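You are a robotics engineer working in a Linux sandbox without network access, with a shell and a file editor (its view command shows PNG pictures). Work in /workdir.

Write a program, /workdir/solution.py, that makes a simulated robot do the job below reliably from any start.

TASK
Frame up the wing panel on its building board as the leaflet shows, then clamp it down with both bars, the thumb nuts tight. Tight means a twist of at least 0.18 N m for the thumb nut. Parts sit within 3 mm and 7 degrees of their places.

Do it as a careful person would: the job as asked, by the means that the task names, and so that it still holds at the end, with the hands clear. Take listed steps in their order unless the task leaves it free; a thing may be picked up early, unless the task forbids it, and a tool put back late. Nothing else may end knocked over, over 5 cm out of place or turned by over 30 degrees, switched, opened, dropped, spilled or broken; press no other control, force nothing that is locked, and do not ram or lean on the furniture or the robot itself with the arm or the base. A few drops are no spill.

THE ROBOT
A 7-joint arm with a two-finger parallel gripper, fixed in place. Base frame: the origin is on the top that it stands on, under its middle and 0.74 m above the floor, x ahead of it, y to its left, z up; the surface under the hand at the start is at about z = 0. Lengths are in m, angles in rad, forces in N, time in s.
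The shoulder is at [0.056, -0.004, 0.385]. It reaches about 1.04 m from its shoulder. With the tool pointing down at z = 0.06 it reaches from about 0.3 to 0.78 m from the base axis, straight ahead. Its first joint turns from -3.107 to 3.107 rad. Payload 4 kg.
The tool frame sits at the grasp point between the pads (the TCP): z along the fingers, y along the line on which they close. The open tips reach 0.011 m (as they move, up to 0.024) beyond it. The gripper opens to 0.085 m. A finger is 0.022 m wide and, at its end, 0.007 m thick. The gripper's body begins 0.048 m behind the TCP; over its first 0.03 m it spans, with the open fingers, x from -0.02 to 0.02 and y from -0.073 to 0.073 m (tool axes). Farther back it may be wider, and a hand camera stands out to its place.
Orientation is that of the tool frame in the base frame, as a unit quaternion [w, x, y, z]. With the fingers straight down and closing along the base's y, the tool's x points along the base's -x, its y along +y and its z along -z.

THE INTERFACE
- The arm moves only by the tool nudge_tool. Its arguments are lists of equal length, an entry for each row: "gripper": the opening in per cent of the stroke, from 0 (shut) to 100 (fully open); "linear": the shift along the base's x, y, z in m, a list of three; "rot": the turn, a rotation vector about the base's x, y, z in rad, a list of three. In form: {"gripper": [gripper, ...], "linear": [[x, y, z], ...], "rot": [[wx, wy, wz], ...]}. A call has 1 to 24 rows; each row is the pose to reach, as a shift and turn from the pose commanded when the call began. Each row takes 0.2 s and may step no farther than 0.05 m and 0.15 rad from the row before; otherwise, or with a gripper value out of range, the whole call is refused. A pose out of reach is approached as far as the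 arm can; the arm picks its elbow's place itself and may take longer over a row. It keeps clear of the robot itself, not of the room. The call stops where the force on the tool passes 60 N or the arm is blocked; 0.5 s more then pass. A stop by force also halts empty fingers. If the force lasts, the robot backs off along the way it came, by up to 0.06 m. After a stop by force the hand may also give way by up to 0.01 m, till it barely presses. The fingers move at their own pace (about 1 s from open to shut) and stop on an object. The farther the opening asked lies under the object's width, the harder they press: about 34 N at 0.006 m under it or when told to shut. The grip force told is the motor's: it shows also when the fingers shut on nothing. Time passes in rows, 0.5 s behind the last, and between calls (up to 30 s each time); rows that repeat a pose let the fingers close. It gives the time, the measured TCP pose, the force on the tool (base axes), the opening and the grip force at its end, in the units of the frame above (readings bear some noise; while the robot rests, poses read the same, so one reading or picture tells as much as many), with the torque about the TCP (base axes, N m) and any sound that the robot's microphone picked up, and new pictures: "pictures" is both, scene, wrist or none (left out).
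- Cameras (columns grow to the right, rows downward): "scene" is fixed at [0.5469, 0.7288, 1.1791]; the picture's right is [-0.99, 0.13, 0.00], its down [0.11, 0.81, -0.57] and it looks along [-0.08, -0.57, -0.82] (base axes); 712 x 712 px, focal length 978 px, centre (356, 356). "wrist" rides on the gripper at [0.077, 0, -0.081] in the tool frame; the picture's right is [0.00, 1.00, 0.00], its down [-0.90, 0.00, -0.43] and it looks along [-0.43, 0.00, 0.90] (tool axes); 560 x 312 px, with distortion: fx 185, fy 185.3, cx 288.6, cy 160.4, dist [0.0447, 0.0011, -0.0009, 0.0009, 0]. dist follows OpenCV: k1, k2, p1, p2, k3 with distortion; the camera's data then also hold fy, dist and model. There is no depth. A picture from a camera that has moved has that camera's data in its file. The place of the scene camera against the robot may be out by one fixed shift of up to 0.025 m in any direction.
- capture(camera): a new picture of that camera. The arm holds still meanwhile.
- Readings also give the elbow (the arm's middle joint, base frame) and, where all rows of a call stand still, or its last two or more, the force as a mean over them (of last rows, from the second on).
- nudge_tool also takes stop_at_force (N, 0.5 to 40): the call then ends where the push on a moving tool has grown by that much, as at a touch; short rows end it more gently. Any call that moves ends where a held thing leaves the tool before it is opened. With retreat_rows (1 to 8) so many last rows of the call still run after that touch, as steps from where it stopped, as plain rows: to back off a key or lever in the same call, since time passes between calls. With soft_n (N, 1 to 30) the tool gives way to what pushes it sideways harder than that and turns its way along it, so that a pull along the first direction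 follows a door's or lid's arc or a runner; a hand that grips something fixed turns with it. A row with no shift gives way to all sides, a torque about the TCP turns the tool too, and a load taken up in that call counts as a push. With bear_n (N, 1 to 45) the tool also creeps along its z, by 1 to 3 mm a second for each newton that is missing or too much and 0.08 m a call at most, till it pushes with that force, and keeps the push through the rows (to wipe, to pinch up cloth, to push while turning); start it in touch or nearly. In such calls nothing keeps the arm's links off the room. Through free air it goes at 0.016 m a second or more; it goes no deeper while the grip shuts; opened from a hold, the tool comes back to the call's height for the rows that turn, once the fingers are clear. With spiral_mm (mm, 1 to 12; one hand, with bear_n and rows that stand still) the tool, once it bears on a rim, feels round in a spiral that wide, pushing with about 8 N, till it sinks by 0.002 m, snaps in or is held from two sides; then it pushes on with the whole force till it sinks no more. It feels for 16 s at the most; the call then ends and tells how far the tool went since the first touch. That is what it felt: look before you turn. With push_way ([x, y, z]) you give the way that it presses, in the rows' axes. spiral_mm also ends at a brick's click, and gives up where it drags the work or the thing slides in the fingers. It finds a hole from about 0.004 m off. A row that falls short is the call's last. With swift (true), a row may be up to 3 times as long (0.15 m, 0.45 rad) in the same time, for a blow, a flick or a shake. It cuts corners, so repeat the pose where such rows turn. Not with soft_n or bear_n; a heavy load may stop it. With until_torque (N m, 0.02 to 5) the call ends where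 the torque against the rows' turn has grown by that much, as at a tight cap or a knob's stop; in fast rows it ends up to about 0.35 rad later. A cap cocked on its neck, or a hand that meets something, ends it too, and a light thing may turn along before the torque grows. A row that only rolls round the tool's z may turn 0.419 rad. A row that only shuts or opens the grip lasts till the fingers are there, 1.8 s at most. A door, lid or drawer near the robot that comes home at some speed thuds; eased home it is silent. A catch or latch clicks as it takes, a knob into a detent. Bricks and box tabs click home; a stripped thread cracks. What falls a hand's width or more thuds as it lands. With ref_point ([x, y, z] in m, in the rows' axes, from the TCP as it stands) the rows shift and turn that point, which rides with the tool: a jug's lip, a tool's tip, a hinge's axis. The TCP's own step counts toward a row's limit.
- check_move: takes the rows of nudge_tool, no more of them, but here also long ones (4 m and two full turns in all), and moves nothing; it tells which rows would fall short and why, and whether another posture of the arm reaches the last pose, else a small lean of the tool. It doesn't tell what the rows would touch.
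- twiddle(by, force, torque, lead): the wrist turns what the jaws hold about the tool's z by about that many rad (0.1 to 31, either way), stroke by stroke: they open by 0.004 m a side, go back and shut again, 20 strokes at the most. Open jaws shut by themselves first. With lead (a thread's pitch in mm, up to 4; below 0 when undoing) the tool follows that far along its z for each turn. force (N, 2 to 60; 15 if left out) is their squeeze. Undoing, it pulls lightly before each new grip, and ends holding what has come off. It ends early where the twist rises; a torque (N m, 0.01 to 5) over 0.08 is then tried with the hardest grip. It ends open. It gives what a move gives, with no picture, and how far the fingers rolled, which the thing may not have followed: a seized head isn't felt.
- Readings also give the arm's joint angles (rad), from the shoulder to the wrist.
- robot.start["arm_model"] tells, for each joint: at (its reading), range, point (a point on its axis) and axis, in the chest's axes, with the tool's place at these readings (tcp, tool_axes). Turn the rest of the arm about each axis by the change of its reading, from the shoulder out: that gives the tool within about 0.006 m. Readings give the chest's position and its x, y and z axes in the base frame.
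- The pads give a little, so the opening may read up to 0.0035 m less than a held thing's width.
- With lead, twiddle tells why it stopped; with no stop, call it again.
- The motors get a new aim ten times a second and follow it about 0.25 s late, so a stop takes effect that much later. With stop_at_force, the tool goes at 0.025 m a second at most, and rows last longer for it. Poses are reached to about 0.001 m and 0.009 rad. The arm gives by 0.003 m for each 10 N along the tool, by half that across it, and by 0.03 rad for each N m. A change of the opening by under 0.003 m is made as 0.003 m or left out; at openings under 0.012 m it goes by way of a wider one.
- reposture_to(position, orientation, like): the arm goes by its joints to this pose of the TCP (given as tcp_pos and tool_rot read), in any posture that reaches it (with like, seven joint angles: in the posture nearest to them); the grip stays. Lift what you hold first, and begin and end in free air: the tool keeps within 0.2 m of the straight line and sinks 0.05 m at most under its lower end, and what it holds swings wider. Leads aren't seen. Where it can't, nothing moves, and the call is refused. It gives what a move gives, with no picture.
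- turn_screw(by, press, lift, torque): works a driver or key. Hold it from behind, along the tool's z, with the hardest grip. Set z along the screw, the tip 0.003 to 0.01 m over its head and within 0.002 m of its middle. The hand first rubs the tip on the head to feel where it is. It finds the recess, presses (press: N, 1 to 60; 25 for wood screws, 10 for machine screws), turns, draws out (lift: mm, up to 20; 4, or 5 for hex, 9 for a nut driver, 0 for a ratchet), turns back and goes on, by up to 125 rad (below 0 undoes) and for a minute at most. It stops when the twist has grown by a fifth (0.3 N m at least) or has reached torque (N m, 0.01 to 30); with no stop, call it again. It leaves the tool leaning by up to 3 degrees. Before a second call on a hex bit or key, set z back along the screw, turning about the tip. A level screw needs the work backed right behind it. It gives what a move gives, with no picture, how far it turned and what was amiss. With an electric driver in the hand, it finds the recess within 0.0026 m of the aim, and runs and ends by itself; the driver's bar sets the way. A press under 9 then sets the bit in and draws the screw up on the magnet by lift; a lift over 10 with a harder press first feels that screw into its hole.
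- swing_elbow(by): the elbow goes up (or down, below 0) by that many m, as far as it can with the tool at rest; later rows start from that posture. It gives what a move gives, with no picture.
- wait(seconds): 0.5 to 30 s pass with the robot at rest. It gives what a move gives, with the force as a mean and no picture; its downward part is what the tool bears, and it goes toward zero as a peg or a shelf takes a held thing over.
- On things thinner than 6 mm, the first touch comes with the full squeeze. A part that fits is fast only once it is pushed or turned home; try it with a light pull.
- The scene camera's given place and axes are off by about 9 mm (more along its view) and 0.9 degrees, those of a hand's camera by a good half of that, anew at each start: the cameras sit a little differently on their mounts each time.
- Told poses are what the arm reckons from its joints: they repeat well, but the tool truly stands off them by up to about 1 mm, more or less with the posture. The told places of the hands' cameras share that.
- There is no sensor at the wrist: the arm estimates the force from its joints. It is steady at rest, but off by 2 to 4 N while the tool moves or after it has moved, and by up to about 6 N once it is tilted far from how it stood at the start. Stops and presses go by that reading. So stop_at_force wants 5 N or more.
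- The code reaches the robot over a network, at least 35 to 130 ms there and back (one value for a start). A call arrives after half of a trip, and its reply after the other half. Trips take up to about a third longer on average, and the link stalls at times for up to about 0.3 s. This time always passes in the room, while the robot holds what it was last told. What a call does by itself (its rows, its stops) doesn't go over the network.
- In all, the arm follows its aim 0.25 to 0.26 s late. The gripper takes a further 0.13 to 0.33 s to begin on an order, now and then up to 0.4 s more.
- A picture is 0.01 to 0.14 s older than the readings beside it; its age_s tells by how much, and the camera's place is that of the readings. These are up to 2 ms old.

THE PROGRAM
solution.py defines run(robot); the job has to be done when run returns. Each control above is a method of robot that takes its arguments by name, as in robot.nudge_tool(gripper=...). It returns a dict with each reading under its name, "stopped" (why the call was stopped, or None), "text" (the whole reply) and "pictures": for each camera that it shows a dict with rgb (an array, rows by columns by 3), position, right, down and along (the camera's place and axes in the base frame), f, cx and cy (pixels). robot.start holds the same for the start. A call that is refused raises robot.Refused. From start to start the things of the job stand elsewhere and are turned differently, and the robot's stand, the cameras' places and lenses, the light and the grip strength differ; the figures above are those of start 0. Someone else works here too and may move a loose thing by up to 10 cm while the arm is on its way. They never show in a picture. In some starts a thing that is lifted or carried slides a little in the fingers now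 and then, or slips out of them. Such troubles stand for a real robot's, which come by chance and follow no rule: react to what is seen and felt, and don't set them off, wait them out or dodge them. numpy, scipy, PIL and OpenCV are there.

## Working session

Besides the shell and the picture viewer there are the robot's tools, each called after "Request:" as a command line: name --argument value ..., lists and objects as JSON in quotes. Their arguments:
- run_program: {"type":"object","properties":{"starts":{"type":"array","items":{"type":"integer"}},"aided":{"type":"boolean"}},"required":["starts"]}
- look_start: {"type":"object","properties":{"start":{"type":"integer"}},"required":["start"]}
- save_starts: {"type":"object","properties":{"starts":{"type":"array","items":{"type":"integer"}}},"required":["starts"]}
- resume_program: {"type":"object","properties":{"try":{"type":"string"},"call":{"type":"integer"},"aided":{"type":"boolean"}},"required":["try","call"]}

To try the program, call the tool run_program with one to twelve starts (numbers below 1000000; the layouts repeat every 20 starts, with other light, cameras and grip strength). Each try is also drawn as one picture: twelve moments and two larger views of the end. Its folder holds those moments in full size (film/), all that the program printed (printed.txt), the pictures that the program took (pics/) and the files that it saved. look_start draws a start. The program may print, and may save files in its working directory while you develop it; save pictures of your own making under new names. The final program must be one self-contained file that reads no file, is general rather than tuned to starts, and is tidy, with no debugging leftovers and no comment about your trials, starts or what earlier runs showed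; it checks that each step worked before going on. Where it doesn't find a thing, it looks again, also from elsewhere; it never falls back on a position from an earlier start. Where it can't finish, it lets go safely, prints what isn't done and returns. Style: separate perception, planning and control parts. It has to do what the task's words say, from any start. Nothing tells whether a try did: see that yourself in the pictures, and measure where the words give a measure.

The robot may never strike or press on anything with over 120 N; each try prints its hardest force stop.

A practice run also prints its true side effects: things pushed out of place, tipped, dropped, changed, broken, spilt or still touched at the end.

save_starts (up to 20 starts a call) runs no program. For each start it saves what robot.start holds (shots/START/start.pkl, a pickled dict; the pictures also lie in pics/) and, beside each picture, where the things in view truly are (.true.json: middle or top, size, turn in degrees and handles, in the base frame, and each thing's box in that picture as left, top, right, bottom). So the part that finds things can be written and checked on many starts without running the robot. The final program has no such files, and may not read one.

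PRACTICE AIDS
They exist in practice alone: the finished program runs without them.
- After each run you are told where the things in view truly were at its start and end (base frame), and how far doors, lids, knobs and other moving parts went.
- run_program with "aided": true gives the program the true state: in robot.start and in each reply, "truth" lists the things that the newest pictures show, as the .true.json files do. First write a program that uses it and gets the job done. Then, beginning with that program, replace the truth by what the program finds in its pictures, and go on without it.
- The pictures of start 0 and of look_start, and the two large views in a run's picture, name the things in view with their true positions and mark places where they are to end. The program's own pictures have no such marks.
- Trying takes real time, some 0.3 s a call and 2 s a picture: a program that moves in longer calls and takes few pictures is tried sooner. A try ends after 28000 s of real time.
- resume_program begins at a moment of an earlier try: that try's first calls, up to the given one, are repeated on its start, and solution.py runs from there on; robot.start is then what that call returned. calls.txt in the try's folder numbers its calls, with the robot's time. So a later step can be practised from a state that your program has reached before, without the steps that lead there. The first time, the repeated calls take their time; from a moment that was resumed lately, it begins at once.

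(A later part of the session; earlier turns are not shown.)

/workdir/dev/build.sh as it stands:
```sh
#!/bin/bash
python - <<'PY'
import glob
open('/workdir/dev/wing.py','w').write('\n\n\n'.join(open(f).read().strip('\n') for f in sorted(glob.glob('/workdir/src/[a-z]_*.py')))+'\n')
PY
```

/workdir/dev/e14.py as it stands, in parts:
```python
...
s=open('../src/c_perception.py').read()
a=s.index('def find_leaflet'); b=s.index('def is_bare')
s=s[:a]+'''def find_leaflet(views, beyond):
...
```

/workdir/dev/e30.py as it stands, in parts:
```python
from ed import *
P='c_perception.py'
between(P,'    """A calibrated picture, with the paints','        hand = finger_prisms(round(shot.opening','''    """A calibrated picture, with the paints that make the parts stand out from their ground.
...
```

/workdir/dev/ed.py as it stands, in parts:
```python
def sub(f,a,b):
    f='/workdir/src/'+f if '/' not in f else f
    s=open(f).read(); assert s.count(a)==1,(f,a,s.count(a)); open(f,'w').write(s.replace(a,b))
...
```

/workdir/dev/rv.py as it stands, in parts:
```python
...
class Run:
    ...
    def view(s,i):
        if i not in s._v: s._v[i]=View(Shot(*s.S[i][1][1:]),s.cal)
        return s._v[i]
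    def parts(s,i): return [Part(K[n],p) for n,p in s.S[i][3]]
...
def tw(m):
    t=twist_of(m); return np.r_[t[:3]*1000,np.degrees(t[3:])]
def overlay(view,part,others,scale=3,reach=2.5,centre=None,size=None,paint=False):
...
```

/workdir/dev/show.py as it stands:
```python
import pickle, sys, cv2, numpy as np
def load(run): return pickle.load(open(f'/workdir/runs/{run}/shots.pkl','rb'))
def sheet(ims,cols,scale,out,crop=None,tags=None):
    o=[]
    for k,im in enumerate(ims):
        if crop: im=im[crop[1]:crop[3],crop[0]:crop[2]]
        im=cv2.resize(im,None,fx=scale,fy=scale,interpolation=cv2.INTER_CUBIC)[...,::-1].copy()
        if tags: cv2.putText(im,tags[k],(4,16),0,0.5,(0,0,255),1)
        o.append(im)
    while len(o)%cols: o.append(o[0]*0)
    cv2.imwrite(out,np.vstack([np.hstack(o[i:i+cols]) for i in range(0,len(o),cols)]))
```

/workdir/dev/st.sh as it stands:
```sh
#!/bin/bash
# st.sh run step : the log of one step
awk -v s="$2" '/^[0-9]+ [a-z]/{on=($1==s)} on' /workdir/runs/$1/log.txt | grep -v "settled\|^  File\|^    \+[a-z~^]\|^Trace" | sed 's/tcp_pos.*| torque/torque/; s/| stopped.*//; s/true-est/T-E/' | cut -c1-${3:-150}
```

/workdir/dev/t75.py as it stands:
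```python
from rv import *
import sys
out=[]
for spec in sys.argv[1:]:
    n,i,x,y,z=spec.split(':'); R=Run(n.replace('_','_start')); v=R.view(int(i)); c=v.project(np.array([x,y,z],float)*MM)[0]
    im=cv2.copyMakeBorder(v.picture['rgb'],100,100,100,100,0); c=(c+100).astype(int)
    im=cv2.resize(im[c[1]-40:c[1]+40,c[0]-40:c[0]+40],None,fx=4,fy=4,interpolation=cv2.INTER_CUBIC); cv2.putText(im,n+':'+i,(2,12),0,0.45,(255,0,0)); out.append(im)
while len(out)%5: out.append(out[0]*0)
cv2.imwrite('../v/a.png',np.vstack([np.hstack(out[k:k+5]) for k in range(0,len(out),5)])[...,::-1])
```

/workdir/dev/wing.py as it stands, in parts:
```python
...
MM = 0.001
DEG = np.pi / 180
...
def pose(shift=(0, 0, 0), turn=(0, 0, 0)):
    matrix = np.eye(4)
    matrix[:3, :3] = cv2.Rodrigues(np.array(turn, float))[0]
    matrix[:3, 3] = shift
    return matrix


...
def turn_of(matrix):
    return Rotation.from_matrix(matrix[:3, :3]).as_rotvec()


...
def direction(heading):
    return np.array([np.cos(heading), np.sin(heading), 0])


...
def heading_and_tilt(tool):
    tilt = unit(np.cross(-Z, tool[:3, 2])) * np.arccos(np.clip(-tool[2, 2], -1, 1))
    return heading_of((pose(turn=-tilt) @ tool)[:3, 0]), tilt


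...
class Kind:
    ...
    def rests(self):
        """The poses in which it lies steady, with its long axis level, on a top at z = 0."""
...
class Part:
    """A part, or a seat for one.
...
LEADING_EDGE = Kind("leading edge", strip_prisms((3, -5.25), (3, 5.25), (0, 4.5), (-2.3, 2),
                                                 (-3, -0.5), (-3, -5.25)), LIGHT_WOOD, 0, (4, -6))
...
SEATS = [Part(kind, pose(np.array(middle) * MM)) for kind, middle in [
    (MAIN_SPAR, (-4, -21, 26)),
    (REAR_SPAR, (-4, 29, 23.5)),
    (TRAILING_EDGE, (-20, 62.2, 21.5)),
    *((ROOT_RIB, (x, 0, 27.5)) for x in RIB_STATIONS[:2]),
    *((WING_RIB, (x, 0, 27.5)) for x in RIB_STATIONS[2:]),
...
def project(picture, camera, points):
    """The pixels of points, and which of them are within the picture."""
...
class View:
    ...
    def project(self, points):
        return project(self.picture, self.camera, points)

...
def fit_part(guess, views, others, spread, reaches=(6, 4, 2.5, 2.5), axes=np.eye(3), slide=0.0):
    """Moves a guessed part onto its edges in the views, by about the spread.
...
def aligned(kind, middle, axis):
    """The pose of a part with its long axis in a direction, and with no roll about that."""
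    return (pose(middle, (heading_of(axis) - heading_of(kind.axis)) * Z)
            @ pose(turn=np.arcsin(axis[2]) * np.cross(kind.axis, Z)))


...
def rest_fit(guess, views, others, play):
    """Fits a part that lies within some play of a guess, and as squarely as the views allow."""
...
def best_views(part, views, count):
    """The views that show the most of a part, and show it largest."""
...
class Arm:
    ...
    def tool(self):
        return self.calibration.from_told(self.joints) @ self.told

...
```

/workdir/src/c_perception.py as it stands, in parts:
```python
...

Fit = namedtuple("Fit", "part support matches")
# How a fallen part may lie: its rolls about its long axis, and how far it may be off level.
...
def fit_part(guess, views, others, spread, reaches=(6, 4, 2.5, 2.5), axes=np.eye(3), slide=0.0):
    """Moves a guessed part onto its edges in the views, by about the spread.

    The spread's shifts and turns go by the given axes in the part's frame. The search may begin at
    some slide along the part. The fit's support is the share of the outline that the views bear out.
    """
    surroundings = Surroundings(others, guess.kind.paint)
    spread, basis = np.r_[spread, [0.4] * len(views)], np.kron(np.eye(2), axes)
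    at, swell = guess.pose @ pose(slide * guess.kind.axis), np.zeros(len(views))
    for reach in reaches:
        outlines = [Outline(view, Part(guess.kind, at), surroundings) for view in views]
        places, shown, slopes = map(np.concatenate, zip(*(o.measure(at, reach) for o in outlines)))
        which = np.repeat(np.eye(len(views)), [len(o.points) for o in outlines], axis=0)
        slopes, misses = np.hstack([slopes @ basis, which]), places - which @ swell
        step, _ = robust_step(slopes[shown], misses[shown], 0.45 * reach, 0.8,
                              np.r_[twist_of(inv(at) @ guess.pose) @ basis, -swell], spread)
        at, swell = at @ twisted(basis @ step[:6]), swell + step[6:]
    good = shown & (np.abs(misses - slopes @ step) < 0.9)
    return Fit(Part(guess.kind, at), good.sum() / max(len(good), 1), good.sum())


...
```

```bash
cd /workdir/dev; cat > t96.py <<'E'
import glob,re,collections,numpy as np
D=collections.defaultdict(list); T=collections.defaultdict(list)
for f in sorted(glob.glob('../runs/0[23][0-9]_start*/log.txt')):
    if int(f[8:11])<26: continue
    step=None; L=open(f).read().split('\n')
    for k,l in enumerate(L[:-1]):
        m=re.match(r'(\d+) (main|rear|trail|lead|top|root|wing|tip|bar|thumb)',l)
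        if m: step=m.group(2)
        m=re.match(r'   fit locate #(\d+) ([\d.]+) (\d+) (.*)',l); n=re.match(r'   misfit ([\d.]+)',L[k+1])
        if m and n and float(n.group(1))<3: D[step].append((float(m.group(2)),int(m.group(3)),float(n.group(1)),f[8:-8]))
        m=re.match(r'   fit take_aim #(\d+) ([\d.]+) (\d+) (.*)',l)
        if m: T[step].append((float(m.group(2)),int(m.group(3)),f[8:-8]))
for k,v in D.items():
    print(k,len(v),'support',[(a[0],a[3]) for a in sorted(v)[:4]],'matches',sorted(a[1] for a in v)[:4],'misfit',sorted(a[2] for a in v)[-4:])
for k,v in T.items():
    print(k,len(v),'aim',np.percentile([a[0] for a in v],[2,10,25,50]).round(2))
E
python t96.py; tail -25 ../runs/036_start137/log.txt | cut -c1-150; cat d7.py
```

```text
main 44 support [(0.75, '032_start101'), (0.76, '036_start116'), (0.79, '030_start40'), (0.82, '029_start52')] matches [172, 176, 185, 187] misfit [1.0, 1.1, 1.2, 1.4]
rear 43 support [(0.81, '030_start20'), (0.87, '032_start108'), (0.9, '030_start57'), (0.9, '030_start53')] matches [175, 183, 189, 193] misfit [1.0, 1.1, 1.3, 1.5]
trail 35 support [(0.76, '036_start137'), (0.76, '036_start112'), (0.83, '036_start111'), (0.84, '029_start45')] matches [134, 149, 154, 155] misfit [1.1, 1.1, 1.1, 1.4]
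root 69 support [(0.9, '030_start57'), (0.92, '030_start20'), (0.92, '036_start137'), (0.93, '036_start111')] matches [78, 80, 80, 80] misfit [2.2, 2.2, 2.4, 2.7]
wing 283 support [(0.83, '036_start119'), (0.84, '032_start100'), (0.84, '032_start100'), (0.85, '036_start119')] matches [139, 139, 141, 141] misfit [2.6, 2.8, 2.8, 2.9]
lead 32 support [(0.67, '032_start101'), (0.73, '032_start108'), (0.75, '029_start52'), (0.79, '029_start20')] matches [105, 117, 121, 123] misfit [1.7, 2.1, 2.1, 2.7]
top 33 support [(0.95, '032_start101'), (0.96, '032_start105'), (0.96, '032_start100'), (0.97, '036_start118')] matches [107, 108, 110, 110] misfit [2.1, 2.1, 2.3, 2.8]
tip 32 support [(0.73, '036_start111'), (0.77, '032_start107'), (0.8, '036_start137'), (0.81, '029_start49')] matches [80, 86, 92, 94] misfit [1.4, 1.5, 1.6, 1.8]
bar 62 support [(0.84, '036_start114'), (0.84, '036_start114'), (0.86, '036_start110'), (0.86, '036_start116')] matches [174, 184, 184, 185] misfit [1.6, 1.7, 1.9, 1.9]
thumb 58 support [(0.78, '032_start101'), (0.78, '029_start49'), (0.8, '032_start113'), (0.8, '030_start20')] matches [36, 36, 36, 37] misfit [0.7, 0.7, 0.7, 0.8]
None 2 support [(0.94, '035_start102'), (0.97, '034_start102')] matches [109, 124] misfit [1.3, 1.6]
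None 30 aim [0.73 0.89 0.91 0.94]
main 17 aim [0.57 0.67 0.77 0.87]
rear 16 aim [0.7  0.8  0.89 0.99]
wing 109 aim [0.89 0.91 0.94 0.96]
tip 74 aim [0.74 0.87 0.93 0.98]
trail 12 aim [0.84 0.92 0.92 0.98]
root 25 aim [0.94 0.95 0.97 0.99]
lead 16 aim [0.4  0.66 0.73 0.88]
top 11 aim [0.94 0.97 0.97 1.  ]
bar 21 aim [0.95 0.97 0.98 1.  ]
thumb 20 aim [0.67 0.71 0.78 0.87]
   misfit 0.9 x [0.2 -0.4 0.2 -0.0 -0.0 -0.7] | seat 
   review wing rib 0.91 287 [0.1 -0.7 -0.1 -0.0 -0.0 -0.8] 
   misfit 1.0 x [0.1 -0.7 -0.1 -0.0 -0.0 -0.8] | seat 
   review wing rib 0.92 291 [-0.0 -0.9 0.1 -0.0 -0.0 -0.7] 
   misfit 1.2 x [-0.0 -0.9 0.1 -0.0 -0.0 -0.7] | seat 
   review wing rib 0.86 267 [-0.3 -0.2 0.0 -0.0 0.0 -0.9] 
   misfit 1.1 x [-0.3 -0.2 0.0 -0.0 0.0 -0.9] | seat 
   review wing rib 0.87 146 [-0.5 -0.5 1.7 -0.0 -0.0 -0.7] 
   misfit 2.5 x [-0.5 -0.5 1.7 -0.0 -0.0 -0.7] | seat 
   review wing rib 0.80 108 [0.1 -0.1 -1.7 -0.0 -0.0 -0.8] 
   misfit 2.2 x [0.1 -0.1 -1.7 -0.0 -0.0 -0.8] | seat 
   review leading edge 0.94 258 [0.4 3.1 1.3 -14.3 -0.1 -0.1] 
   misfit 6.1 x [0.4 3.1 1.3 -14.3 -0.1 -0.1] | seat 
   review top stringer 0.99 223 [0.3 0.0 0.7 0.0 -0.0 0.1] 
   misfit 1.0 x [0.3 0.0 0.7 0.0 -0.0 0.1] | seat 
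   review tip block 0.83 157 [-0.1 -0.6 0.2 0.0 0.0 -0.8] 
   misfit 1.1 x [-0.1 -0.6 0.2 0.0 0.0 -0.8] | seat 
   review bar 0.89 308 [0.4 0.3 0.5 0.0 0.0 -0.1] 
   misfit 1.0 x [0.4 0.3 0.5 0.0 0.0 -0.1] | seat 
   review bar 0.88 401 [0.2 0.0 0.3 -0.0 0.0 0.1] 
   misfit 0.5 x [0.2 0.0 0.3 -0.0 0.0 0.1] | seat 
   review thumb nut 0.90 96 [0.1 -0.2 1.0 0.0 0.0 0.1] 
   misfit 1.0 x [0.1 -0.2 1.0 0.0 0.0 0.1] | seat 
   review thumb nut 0.86 118 [-0.0 0.2 0.5 0.0 0.0 0.1] 
   misfit 0.5 x [-0.0 0.2 0.5 0.0 0.0 0.1] | seat 
RESUME=None
def DEV(B,first):
    t0=time.time(); f=Arm._take
    def guard(*a):
        if time.time()-t0>3000: raise RuntimeError('wall clock')
        return f(*a)
    Arm._take=guard
    for seat in SEATS[first:]:
        try: B.install(seat)
        except (Trouble,B.arm.robot.Refused) as e:
            say(''.join(traceback.format_tb(e.__traceback__)[-3:]),'GAVEUP',repr(e)); print('GAVE UP',STATE['tag'],repr(e)); dump(B,'statefail%d.pkl'%STATE['tag']); B.let_go(); return
    say('20 review'); STATE['tag']=20
    wrap(None,'rest_fit',lambda r,g,*x: say('   review',g.kind.name,'%.2f %d'%(r.support,r.matches),tw(inv(g.pose)@r.part.pose),vs(g)))
    B.review(); print('seated',len(B.seated),'t',B.arm.reading['time_s'])
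```

```bash
cd /workdir/dev; grep "review leading" ../runs/03[26]*/log.txt | cut -c9-120; ./st.sh 036_start137 13 130 | grep "misfit\|WAY"; cat > t97.py <<'E'
from rv import *
import sys
for name in sys.argv[1:]:
    R=Run(name); idx=[i for i,s in enumerate(R.S) if s[0]==20]; views=[R.view(i) for i in idx]; parts=R.parts(idx[-1])
    me=[p for p in parts if p.kind is LEADING_EDGE][0]; others=[p for p in parts if p is not me]; s=SEATS[13]
    bv=best_views(s,views,7); print(name)
    for at in (s.pose,s.pose@pose(turn=np.pi*Z)):
        f=rest_fit(Part(s.kind,at),bv,others,MM); print('  %.2f'%f.support,f.matches,tw(inv(at)@f.part.pose))
        f=fit_part(Part(s.kind,at),bv,others,np.r_[[MM]*3,0.01*DEG,0.01*DEG,0.3*DEG]); print('     sq %.2f'%f.support,f.matches,tw(inv(at)@f.part.pose))
    if name.endswith('137'):
        f=fit_part(s,bv,others,np.r_[[MM]*3,0.01*DEG,0.01*DEG,0.3*DEG])
        out=[overlay(v,f.part,others,scale=3,centre=np.array([-20,-54,23])*MM,size=(500,500)) for v in bv[:6]]
        cv2.imwrite('../v/a.png',np.vstack([np.hstack(out[:3]),np.hstack(out[3:])])[...,::-1])
E
python t97.py 036_start{137,111,110,114}
```

```text
032_start101/log.txt:   review leading edge 0.82 245 [0.0 -0.2 0.5 -0.0 -0.0 0.2] 
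032_start102/log.txt:   review leading edge 0.93 280 [-0.3 -0.7 -0.8 0.0 -0.0 0.1] 
032_start103/log.txt:   review leading edge 0.91 241 [0.7 -0.5 -0.7 0.0 -0.0 0.1] 
032_start105/log.txt:   review leading edge 0.95 295 [-0.4 -0.6 -0.5 0.0 -0.0 0.2] 
032_start106/log.txt:   review leading edge 0.92 285 [-0.4 -0.4 -0.6 -0.0 0.0 -0.0] 
032_start107/log.txt:   review leading edge 0.86 219 [0.4 -0.3 -0.2 0.0 0.0 0.1] 
032_start108/log.txt:   review leading edge 0.71 187 [-1.0 -2.0 -3.9 -0.0 0.0 0.1] 
032_start109/log.txt:   review leading edge 0.83 252 [1.0 3.4 2.7 -0.0 -0.0 0.0] 
032_start113/log.txt:   review leading edge 0.90 217 [-0.2 -1.1 -1.0 0.0 -0.0 0.0] 
032_start117/log.txt:   review leading edge 0.95 299 [0.2 -0.7 -0.7 0.0 -0.0 -0.0] 
036_start110/log.txt:   review leading edge 0.89 279 [0.3 -0.5 -0.5 0.0 -0.0 -0.0] 
036_start111/log.txt:   review leading edge 0.86 266 [0.6 -1.5 0.2 0.0 -0.0 0.1] 
036_start114/log.txt:   review leading edge 0.86 274 [0.0 -0.3 -0.2 0.0 -0.0 -0.0] 
036_start115/log.txt:   review leading edge 0.91 274 [-0.3 -0.5 -0.2 0.0 -0.0 0.1] 
036_start116/log.txt:   review leading edge 0.90 233 [0.5 0.0 -0.1 0.0 0.0 0.0] 
036_start118/log.txt:   review leading edge 0.90 267 [-0.3 -0.7 -0.0 -0.0 -0.0 0.1] 
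036_start120/log.txt:   review leading edge 0.93 282 [0.3 -0.2 -0.2 -0.0 -0.0 0.1] 
036_start122/log.txt:   review leading edge 0.93 282 [0.0 -0.4 -0.5 0.0 0.0 0.0] 
036_start124/log.txt:   review leading edge 0.91 275 [-0.3 0.0 -0.1 0.0 0.0 -0.0] 
036_start137/log.txt:   review leading edge 0.94 258 [0.4 3.1 1.3 -14.3 -0.1 -0.1] 
   misfit 9.7 x [-0.7 2.1 -1.6 -22.7 0.2 -0.1] | seat 
   misfit 5.6 x [2.8 1.0 -0.4 0.0 -1.3 -0.4] | seat 
   misfit 3.0 x [1.3 0.7 -0.5 0.0 0.6 0.2] | seat 
036_start137
  0.94 258 [  0.38   3.06   1.3  -14.25  -0.11  -0.07]
     sq 0.64 180 [ 0.6   1.49 -0.16 -0.   -0.   -0.18]
  0.81 242 [-0.3  -0.48 -0.58  0.    0.   -0.09]
     sq 0.81 242 [-0.3  -0.48 -0.58  0.    0.   -0.09]
036_start111
  0.88 269 [ 0.6  -1.53  0.25  0.   -0.    0.06]
     sq 0.88 269 [ 0.65 -1.5   0.31  0.   -0.    0.06]
  0.95 264 [-0.01  0.08  0.7   0.    0.    0.01]
     sq 0.95 264 [-0.01  0.08  0.7   0.    0.    0.01]
036_start110
  0.89 279 [ 0.25 -0.5  -0.49  0.   -0.   -0.04]
     sq 0.89 279 [ 0.25 -0.5  -0.49  0.   -0.   -0.04]
  0.89 277 [-0.22 -1.11  0.14  0.    0.   -0.03]
     sq 0.89 277 [-0.22 -1.11  0.14  0.    0.   -0.03]
036_start114
  0.86 274 [ 0.   -0.31 -0.25  0.   -0.   -0.03]
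     sq 0.86 273 [ 0.   -0.31 -0.25  0.   -0.   -0.03]
  0.86 267 [-0.58 -0.84 -0.4   0.    0.   -0.1 ]
     sq 0.86 267 [-0.58 -0.84 -0.4   0.    0.   -0.1 ]
```

View /workdir/v/a.png

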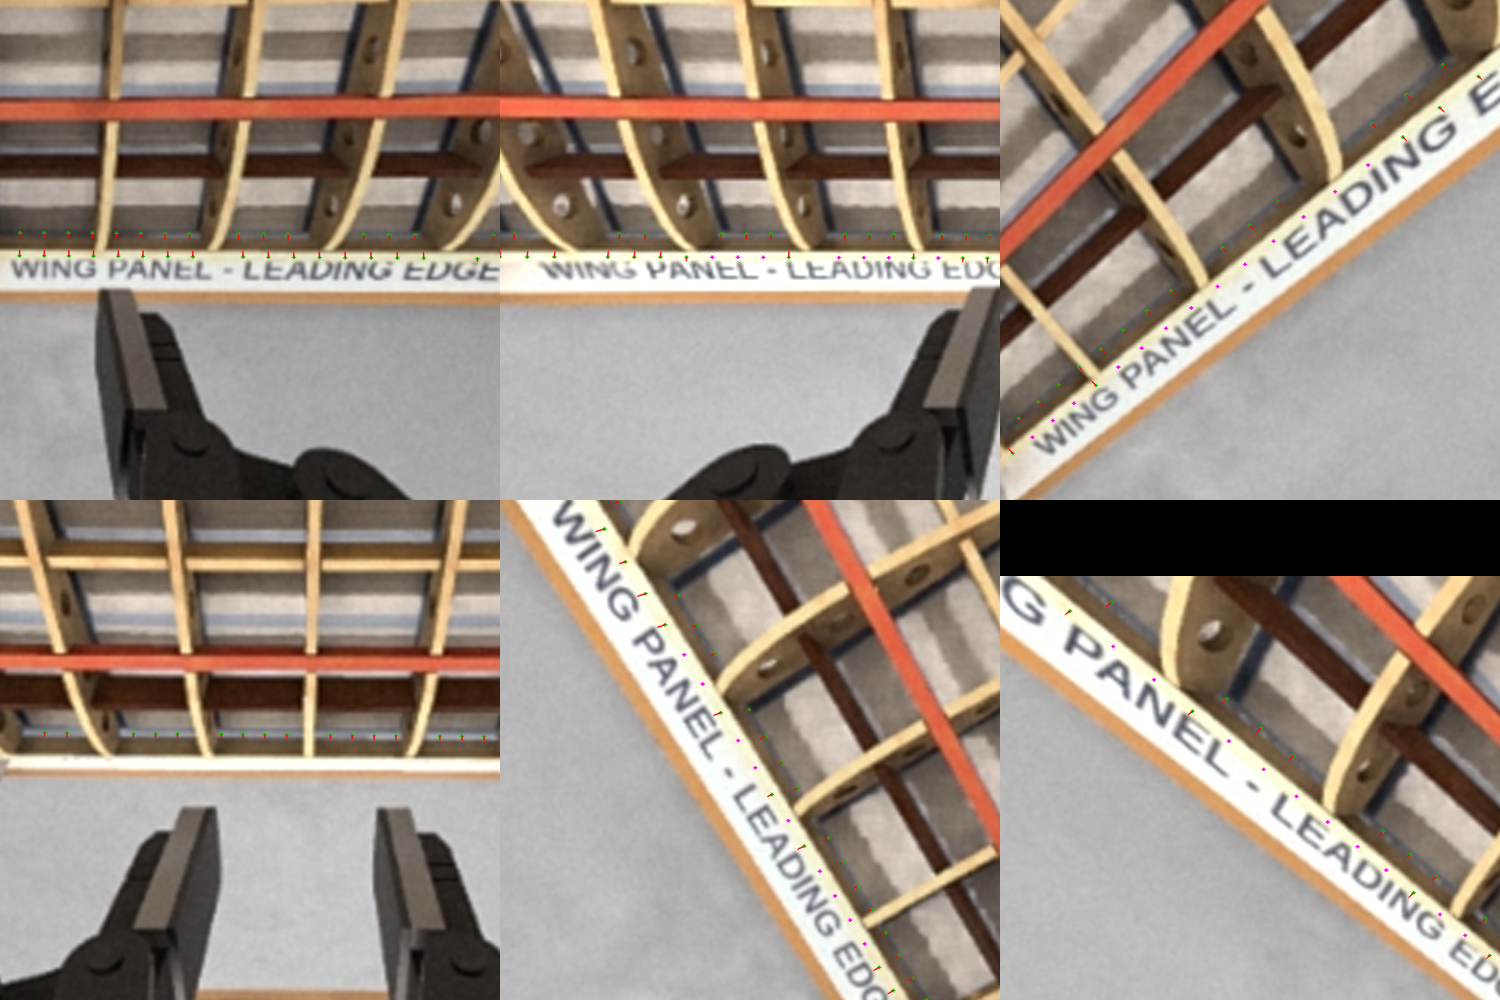

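```bash
cd /workdir/dev; cat > e32.py <<'E'
from ed import *
P='c_perception.py'
sub(P,'Fit = namedtuple("Fit", "part support matches")','Fit = namedtuple("Fit", "part support matches strain")')
sub(P,'''    return Fit(Part(guess.kind, at), good.sum() / max(len(good), 1), good.sum())
''','''    swells = which[good] @ swell
    return Fit(Part(guess.kind, at), good.sum() / max(len(good), 1), good.sum(),
               swells.std() if good.any() else 0.0)
''')
E
python e32.py; bash build.sh; cat > t98.py <<'E'
from rv import *
import sys
def both(R,idx,at,others,label):
    line=label
    for turn in (pose(),pose(turn=np.pi*Z),pose(turn=np.pi*X),pose(turn=np.pi*Y)):
        f=fit_part(Part(LEADING_EDGE,at@turn),[R.view(i) for i in idx],others,np.r_[[2*MM]*3,0.01*DEG,0.01*DEG,0.5*DEG]); line+=' | %.2f %3d s%.2f %s'%(f.support,f.matches,f.strain,tw(inv(at)@f.part.pose)[1:3].round(1))
    print(line,flush=True)
for name in sys.argv[1:]:
    R=Run(name); idx=[i for i,s in enumerate(R.S) if s[0]==13]; idx=idx[1:6] if name[-3:] in('111','137') else idx[-5:]
    parts=R.parts(idx[-1]); me=[p for p in parts if p.kind is LEADING_EDGE][0]; others=[p for p in parts if p is not me]
    both(R,idx,SEATS[13].pose,others,name+' seat ')
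    if name.endswith('111'):
        both(R,range(116,121),pose(np.array([-184.3,-164.8,5.6])*MM,-179.1*DEG*Z),others,name+' table')
        both(R,range(122,127),SEATS[13].pose,others,name+' wrong')
E
(python t98.py 036_start{111,137,119,110,114,115} > /tmp/a.txt &  python t98.py 036_start{116,118,120,122,124} 032_start101 > /tmp/b.txt; wait); cat /tmp/a.txt /tmp/b.txt
```

```text
036_start111 seat  | 0.75 120 s0.35 [0.4 0.6] | 0.60  93 s0.61 [ 0.7 -0.2] | 0.60  90 s0.43 [ 1.4 -1.6] | 0.61  93 s0.57 [ 0.1 -1.4]
036_start111 table | 0.94 217 s0.55 [-0.   0.1] | 0.78 180 s1.08 [ 1.1 -0.1] | 0.97 223 s0.56 [ 1.  -2.5] | 0.89 205 s1.15 [-0.  -2.2]
036_start111 wrong | 0.83 154 s0.75 [-1.1  0.9] | 0.95 176 s0.15 [-0.2  0.3] | 0.94 167 s0.66 [-0.2 -1.8] | 0.83 149 s0.30 [-1.2 -1.7]
036_start137 seat  | 0.77 115 s0.20 [0.2 0.6] | 0.68 100 s0.43 [ 0.9 -0.1] | 0.77 110 s0.25 [ 1.3 -1.7] | 0.65  93 s0.52 [ 0.1 -1.6]
036_start119 seat  | 0.90 142 s0.20 [0.5 0.6] | 0.79 117 s0.50 [ 0.7 -0.7] | 0.78 115 s0.22 [ 1.3 -1.9] | 0.89 134 s0.55 [ 0.3 -1.9]
036_start110 seat  | 0.91 143 s0.21 [0.4 0.8] | 0.74 116 s0.49 [1.1 0. ] | 0.84 125 s0.30 [ 1.4 -1.5] | 0.86 131 s0.62 [ 0.5 -1.5]
036_start114 seat  | 0.82 135 s0.17 [0.5 0.8] | 0.76 123 s0.51 [1.2 0.1] | 0.87 133 s0.28 [ 1.4 -1.4] | 0.77 122 s0.53 [ 0.6 -1.5]
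036_start115 seat  | 0.96 150 s0.19 [0.5 0.8] | 0.83 121 s0.52 [ 0.8 -0.6] | 0.92 135 s0.21 [ 1.3 -1.6] | 0.90 135 s0.65 [ 0.6 -1.4]
036_start116 seat  | 0.93 159 s0.20 [0.8 0.9] | 0.84 144 s0.59 [1.7 0.5] | 0.89 148 s0.29 [ 1.6 -1.8] | 0.89 147 s0.52 [ 0.9 -1.5]
036_start118 seat  | 0.91 146 s0.13 [0.3 0.7] | 0.83 128 s0.73 [1.  0.3] | 0.92 139 s0.29 [ 1.1 -1.6] | 0.84 128 s0.63 [ 0.4 -1.8]
036_start120 seat  | 0.94 147 s0.23 [0.6 0.9] | 0.78 117 s0.61 [ 0.9 -0.4] | 0.84 122 s0.36 [ 1.4 -1.5] | 0.87 130 s0.66 [ 0.5 -1.6]
036_start122 seat  | 0.90 143 s0.21 [0.5 0.8] | 0.80 125 s0.53 [ 0.9 -0.3] | 0.88 129 s0.34 [ 1.4 -1.5] | 0.87 134 s0.59 [ 0.6 -1.2]
036_start124 seat  | 0.96 151 s0.12 [0.7 0.8] | 0.79 119 s0.39 [ 1.  -0.3] | 0.85 128 s0.17 [ 1.5 -1.7] | 0.88 134 s0.58 [ 0.7 -1.3]
032_start101 seat  | 0.83 128 s0.16 [0.6 1.2] | 0.63  95 s0.52 [1.  0.2] | 0.81 118 s0.42 [ 1.6 -1.3] | 0.72 106 s0.60 [ 0.4 -1.1]
```

```bash
cd /workdir/dev; cat > t99.py <<'E'
from rv import *
R=Run('036_start111')
for i in range(114,128): v=R.view(i); print(i,R.S[i][0],v.tool[:3,3]*1000,np.degrees(heading_and_tilt(v.tool)[0]).round(),v.eye*1000)
E
python t99.py; python t75.py 036_111:117:-30:-163:5 036_111:118:-30:-163:5 036_111:119:-340:-167:5 036_111:120:-340:-167:5 036_111:121:-340:-167:5 036_111:117:-340:-167:5 036_111:118:-340:-167:5  036_111:119:-30:-163:5 036_111:120:-30:-163:5 036_111:121:-30:-163:5 036_111:122:-190:-54:23 036_111:123:-190:-54:23 036_111:124:-190:-54:23 036_111:125:150:-54:23 036_111:126:150:-54:23; ls ../runs/036_start111; cat ../runs/036_start111/printed.txt | head -20
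```

```text
114 13 [ 148.95 -125.04  118.67] 180.0 [  43.81 -109.29  168.02]
115 13 [-18.84 -28.98  65.73] -180.0 [-96.12  12.39 143.21]
116 13 [-178.56 -219.89   77.4 ] 180.0 [-256.68 -275.04  144.54]
117 13 [-306.23 -259.98  130.16] -180.0 [-384.17 -258.89  217.61]
118 13 [-306.62  -79.22  131.01] -180.0 [-384.46  -78.31  218.37]
119 13 [  7.37 -80.11 130.9 ] -180.0 [-70.55 -78.99 218.36]
120 13 [   7.82 -260.32  130.95] -180.0 [ -70.31 -259.13  218.52]
121 13 [-190.68 -164.57   53.91] -179.0 [-272.4  -164.68  137.5 ]
122 13 [-16.78 -54.77 100.21] -0.0 [ 64.28 -56.49 184.18]
123 13 [ 89.65  35.16 109.7 ] -0.0 [166.87  33.87 197.84]
124 13 [  76.84 -157.89  100.06] 30.0 [ 123.94 -109.48  195.81]
125 13 [-219.24 -168.36  109.59] 30.0 [-151.16 -131.    197.3 ]
126 13 [-218.55   11.57  109.19] 30.0 [-150.9    48.31  197.4 ]
127 14 [-16.81 216.02  64.18] -180.0 [-94.19 217.06 152.27]
calls.txt
film
film.png
log.txt
pics
printed.txt
shots.pkl
solution.py
state0.pkl
state1.pkl
state10.pkl
state11.pkl
state12.pkl
state13.pkl
state14.pkl
state15.pkl
state16.pkl
state17.pkl
state18.pkl
state19.pkl
state2.pkl
state3.pkl
state4.pkl
state5.pkl
state6.pkl
state7.pkl
state8.pkl
state9.pkl
stateend.pkl
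seated 20 t 1295.3Traceback (most recent call last):
  File "/workdir/dev/t75.py", line 7, in <module>
    im=cv2.resize(im[c[1]-40:c[1]+40,c[0]-40:c[0]+40],None,fx=4,fy=4,interpolation=cv2.INTER_CUBIC); cv2.putText(im,n+':'+i,(2,12),0,0.45,(255,0,0)); out.append(im)
cv2.error: OpenCV(4.12.0) /io/opencv/modules/imgproc/src/resize.cpp:4208: error: (-215:Assertion failed) !ssize.empty() in function 'resize'
```

View /workdir/v/a.png

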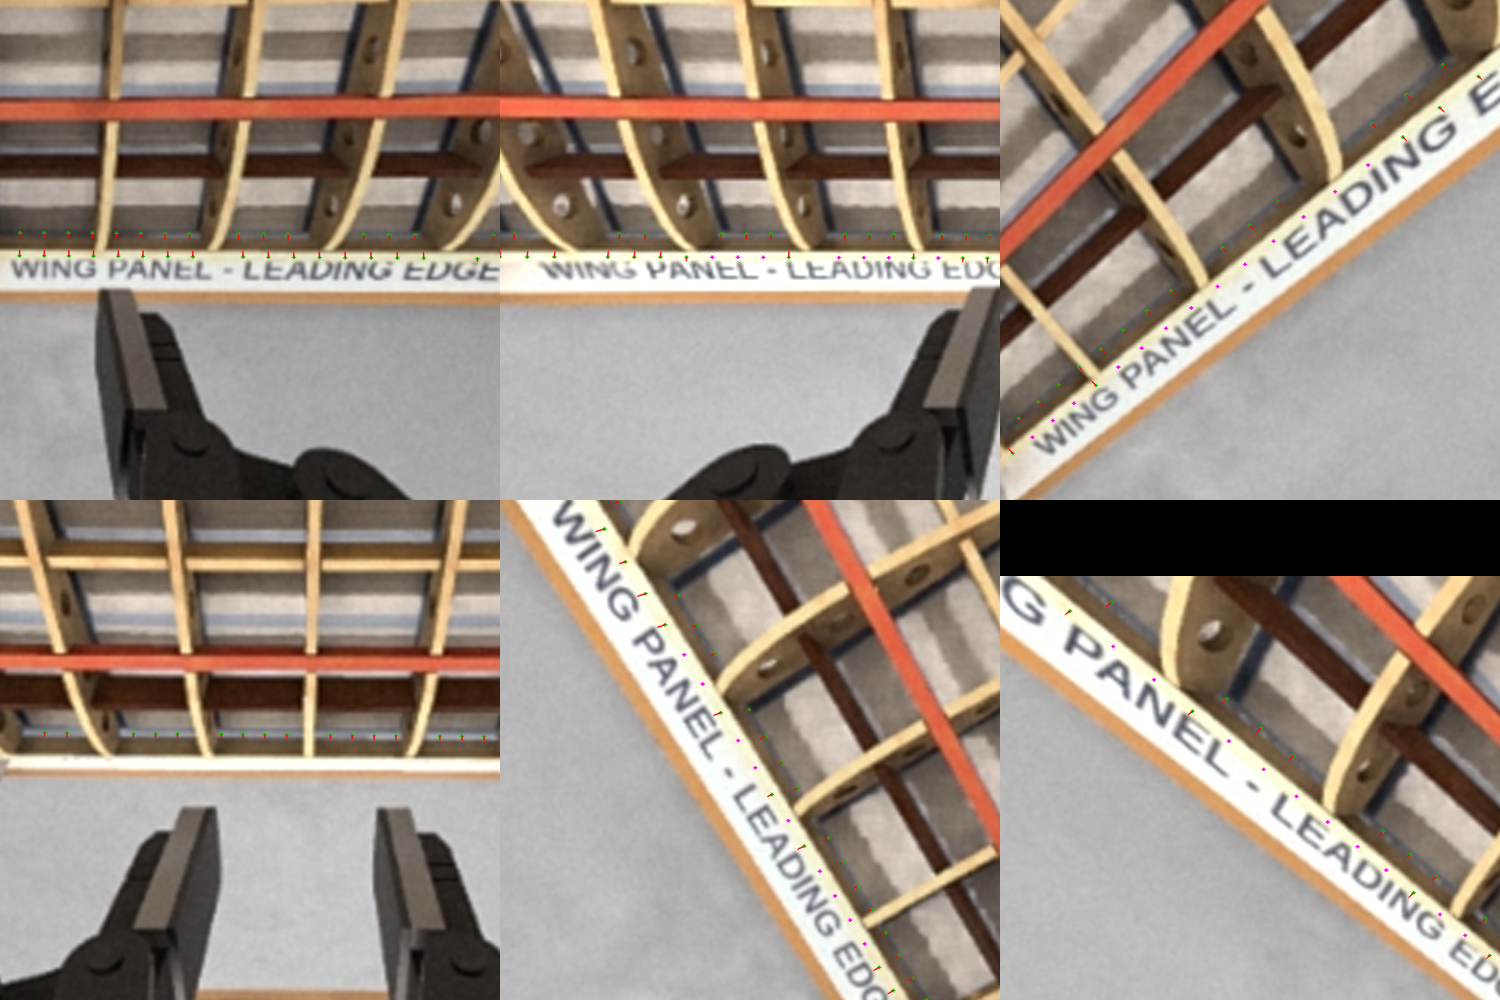

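```bash
cd /workdir/dev; cat > t99.py <<'E'
from rv import *
R=Run('036_start111'); parts=R.parts(120); me=[p for p in parts if p.kind is LEADING_EDGE][0]; others=[p for p in parts if p is not me]
views=[R.view(i) for i in range(116,121)]; kind=LEADING_EDGE
spread = [3 * MM, 3 * MM, 0.3 * MM, 0.01 * DEG, 0.01 * DEG, 2 * DEG]
out=[]
for rest, way in itertools.product(kind.rests(), (1, -1)):
    at = aligned(kind, np.array([-184.3,-164.8,0])*MM, way * direction(0.9*DEG)) @ rest
    f = fit_part(Part(kind, at), views, others, spread, axes=rest[:3, :3].T)
    print('roll %4.0f way %2d  %.2f %d s%.2f'%(np.degrees(turn_of(rest)[0]),way,f.support,f.matches,f.strain),(f.part.middle-at[:3,3])*1000)
for i in range(116,122):
    v=R.view(i); x=np.clip(v.eye[0]+0.02,-0.35,-0.02)
    if i in(116,121): x=-0.3
    ends=[np.array([xx,-0.165,0.005]) for xx in (-0.361,-0.007)]
    e=min(ends,key=lambda e:norm(e-v.eye)); c=v.project(e)[0].astype(int)
    im=cv2.copyMakeBorder(v.picture['rgb'],200,200,200,200,0)[c[1]+200-25:c[1]+200+25,c[0]+200-25:c[0]+200+25]
    if im.shape[:2]==(50,50): im=cv2.resize(im,None,fx=8,fy=8,interpolation=cv2.INTER_CUBIC); cv2.putText(im,str(i)+str(((v.eye-e)*1000).round()),(2,12),0,0.45,(255,0,0)); out.append(im)
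while len(out)%3: out.append(out[0]*0)
cv2.imwrite('../v/a.png',np.vstack([np.hstack(out[k:k+3]) for k in range(0,len(out),3)])[...,::-1])
E
python t99.py
```

```text
roll  -90 way  1  0.76 177 s0.43 [1.12 0.28 1.67]
roll  -90 way -1  0.65 150 s0.31 [ 0.97 -2.35 -0.24]
roll  106 way  1  0.86 196 s0.50 [-0.17 -0.9   0.5 ]
roll  106 way -1  0.81 185 s0.83 [-0.02 -0.46  0.89]
roll   90 way  1  0.90 205 s0.35 [-0.72 -1.07  0.1 ]
roll   90 way -1  0.81 184 s0.95 [-0.26 -0.11  0.25]
roll    0 way  1  0.81 187 s1.12 [ 0.3  -1.15  0.08]
roll    0 way -1  0.96 221 s0.56 [-0.    0.03  0.33]
```

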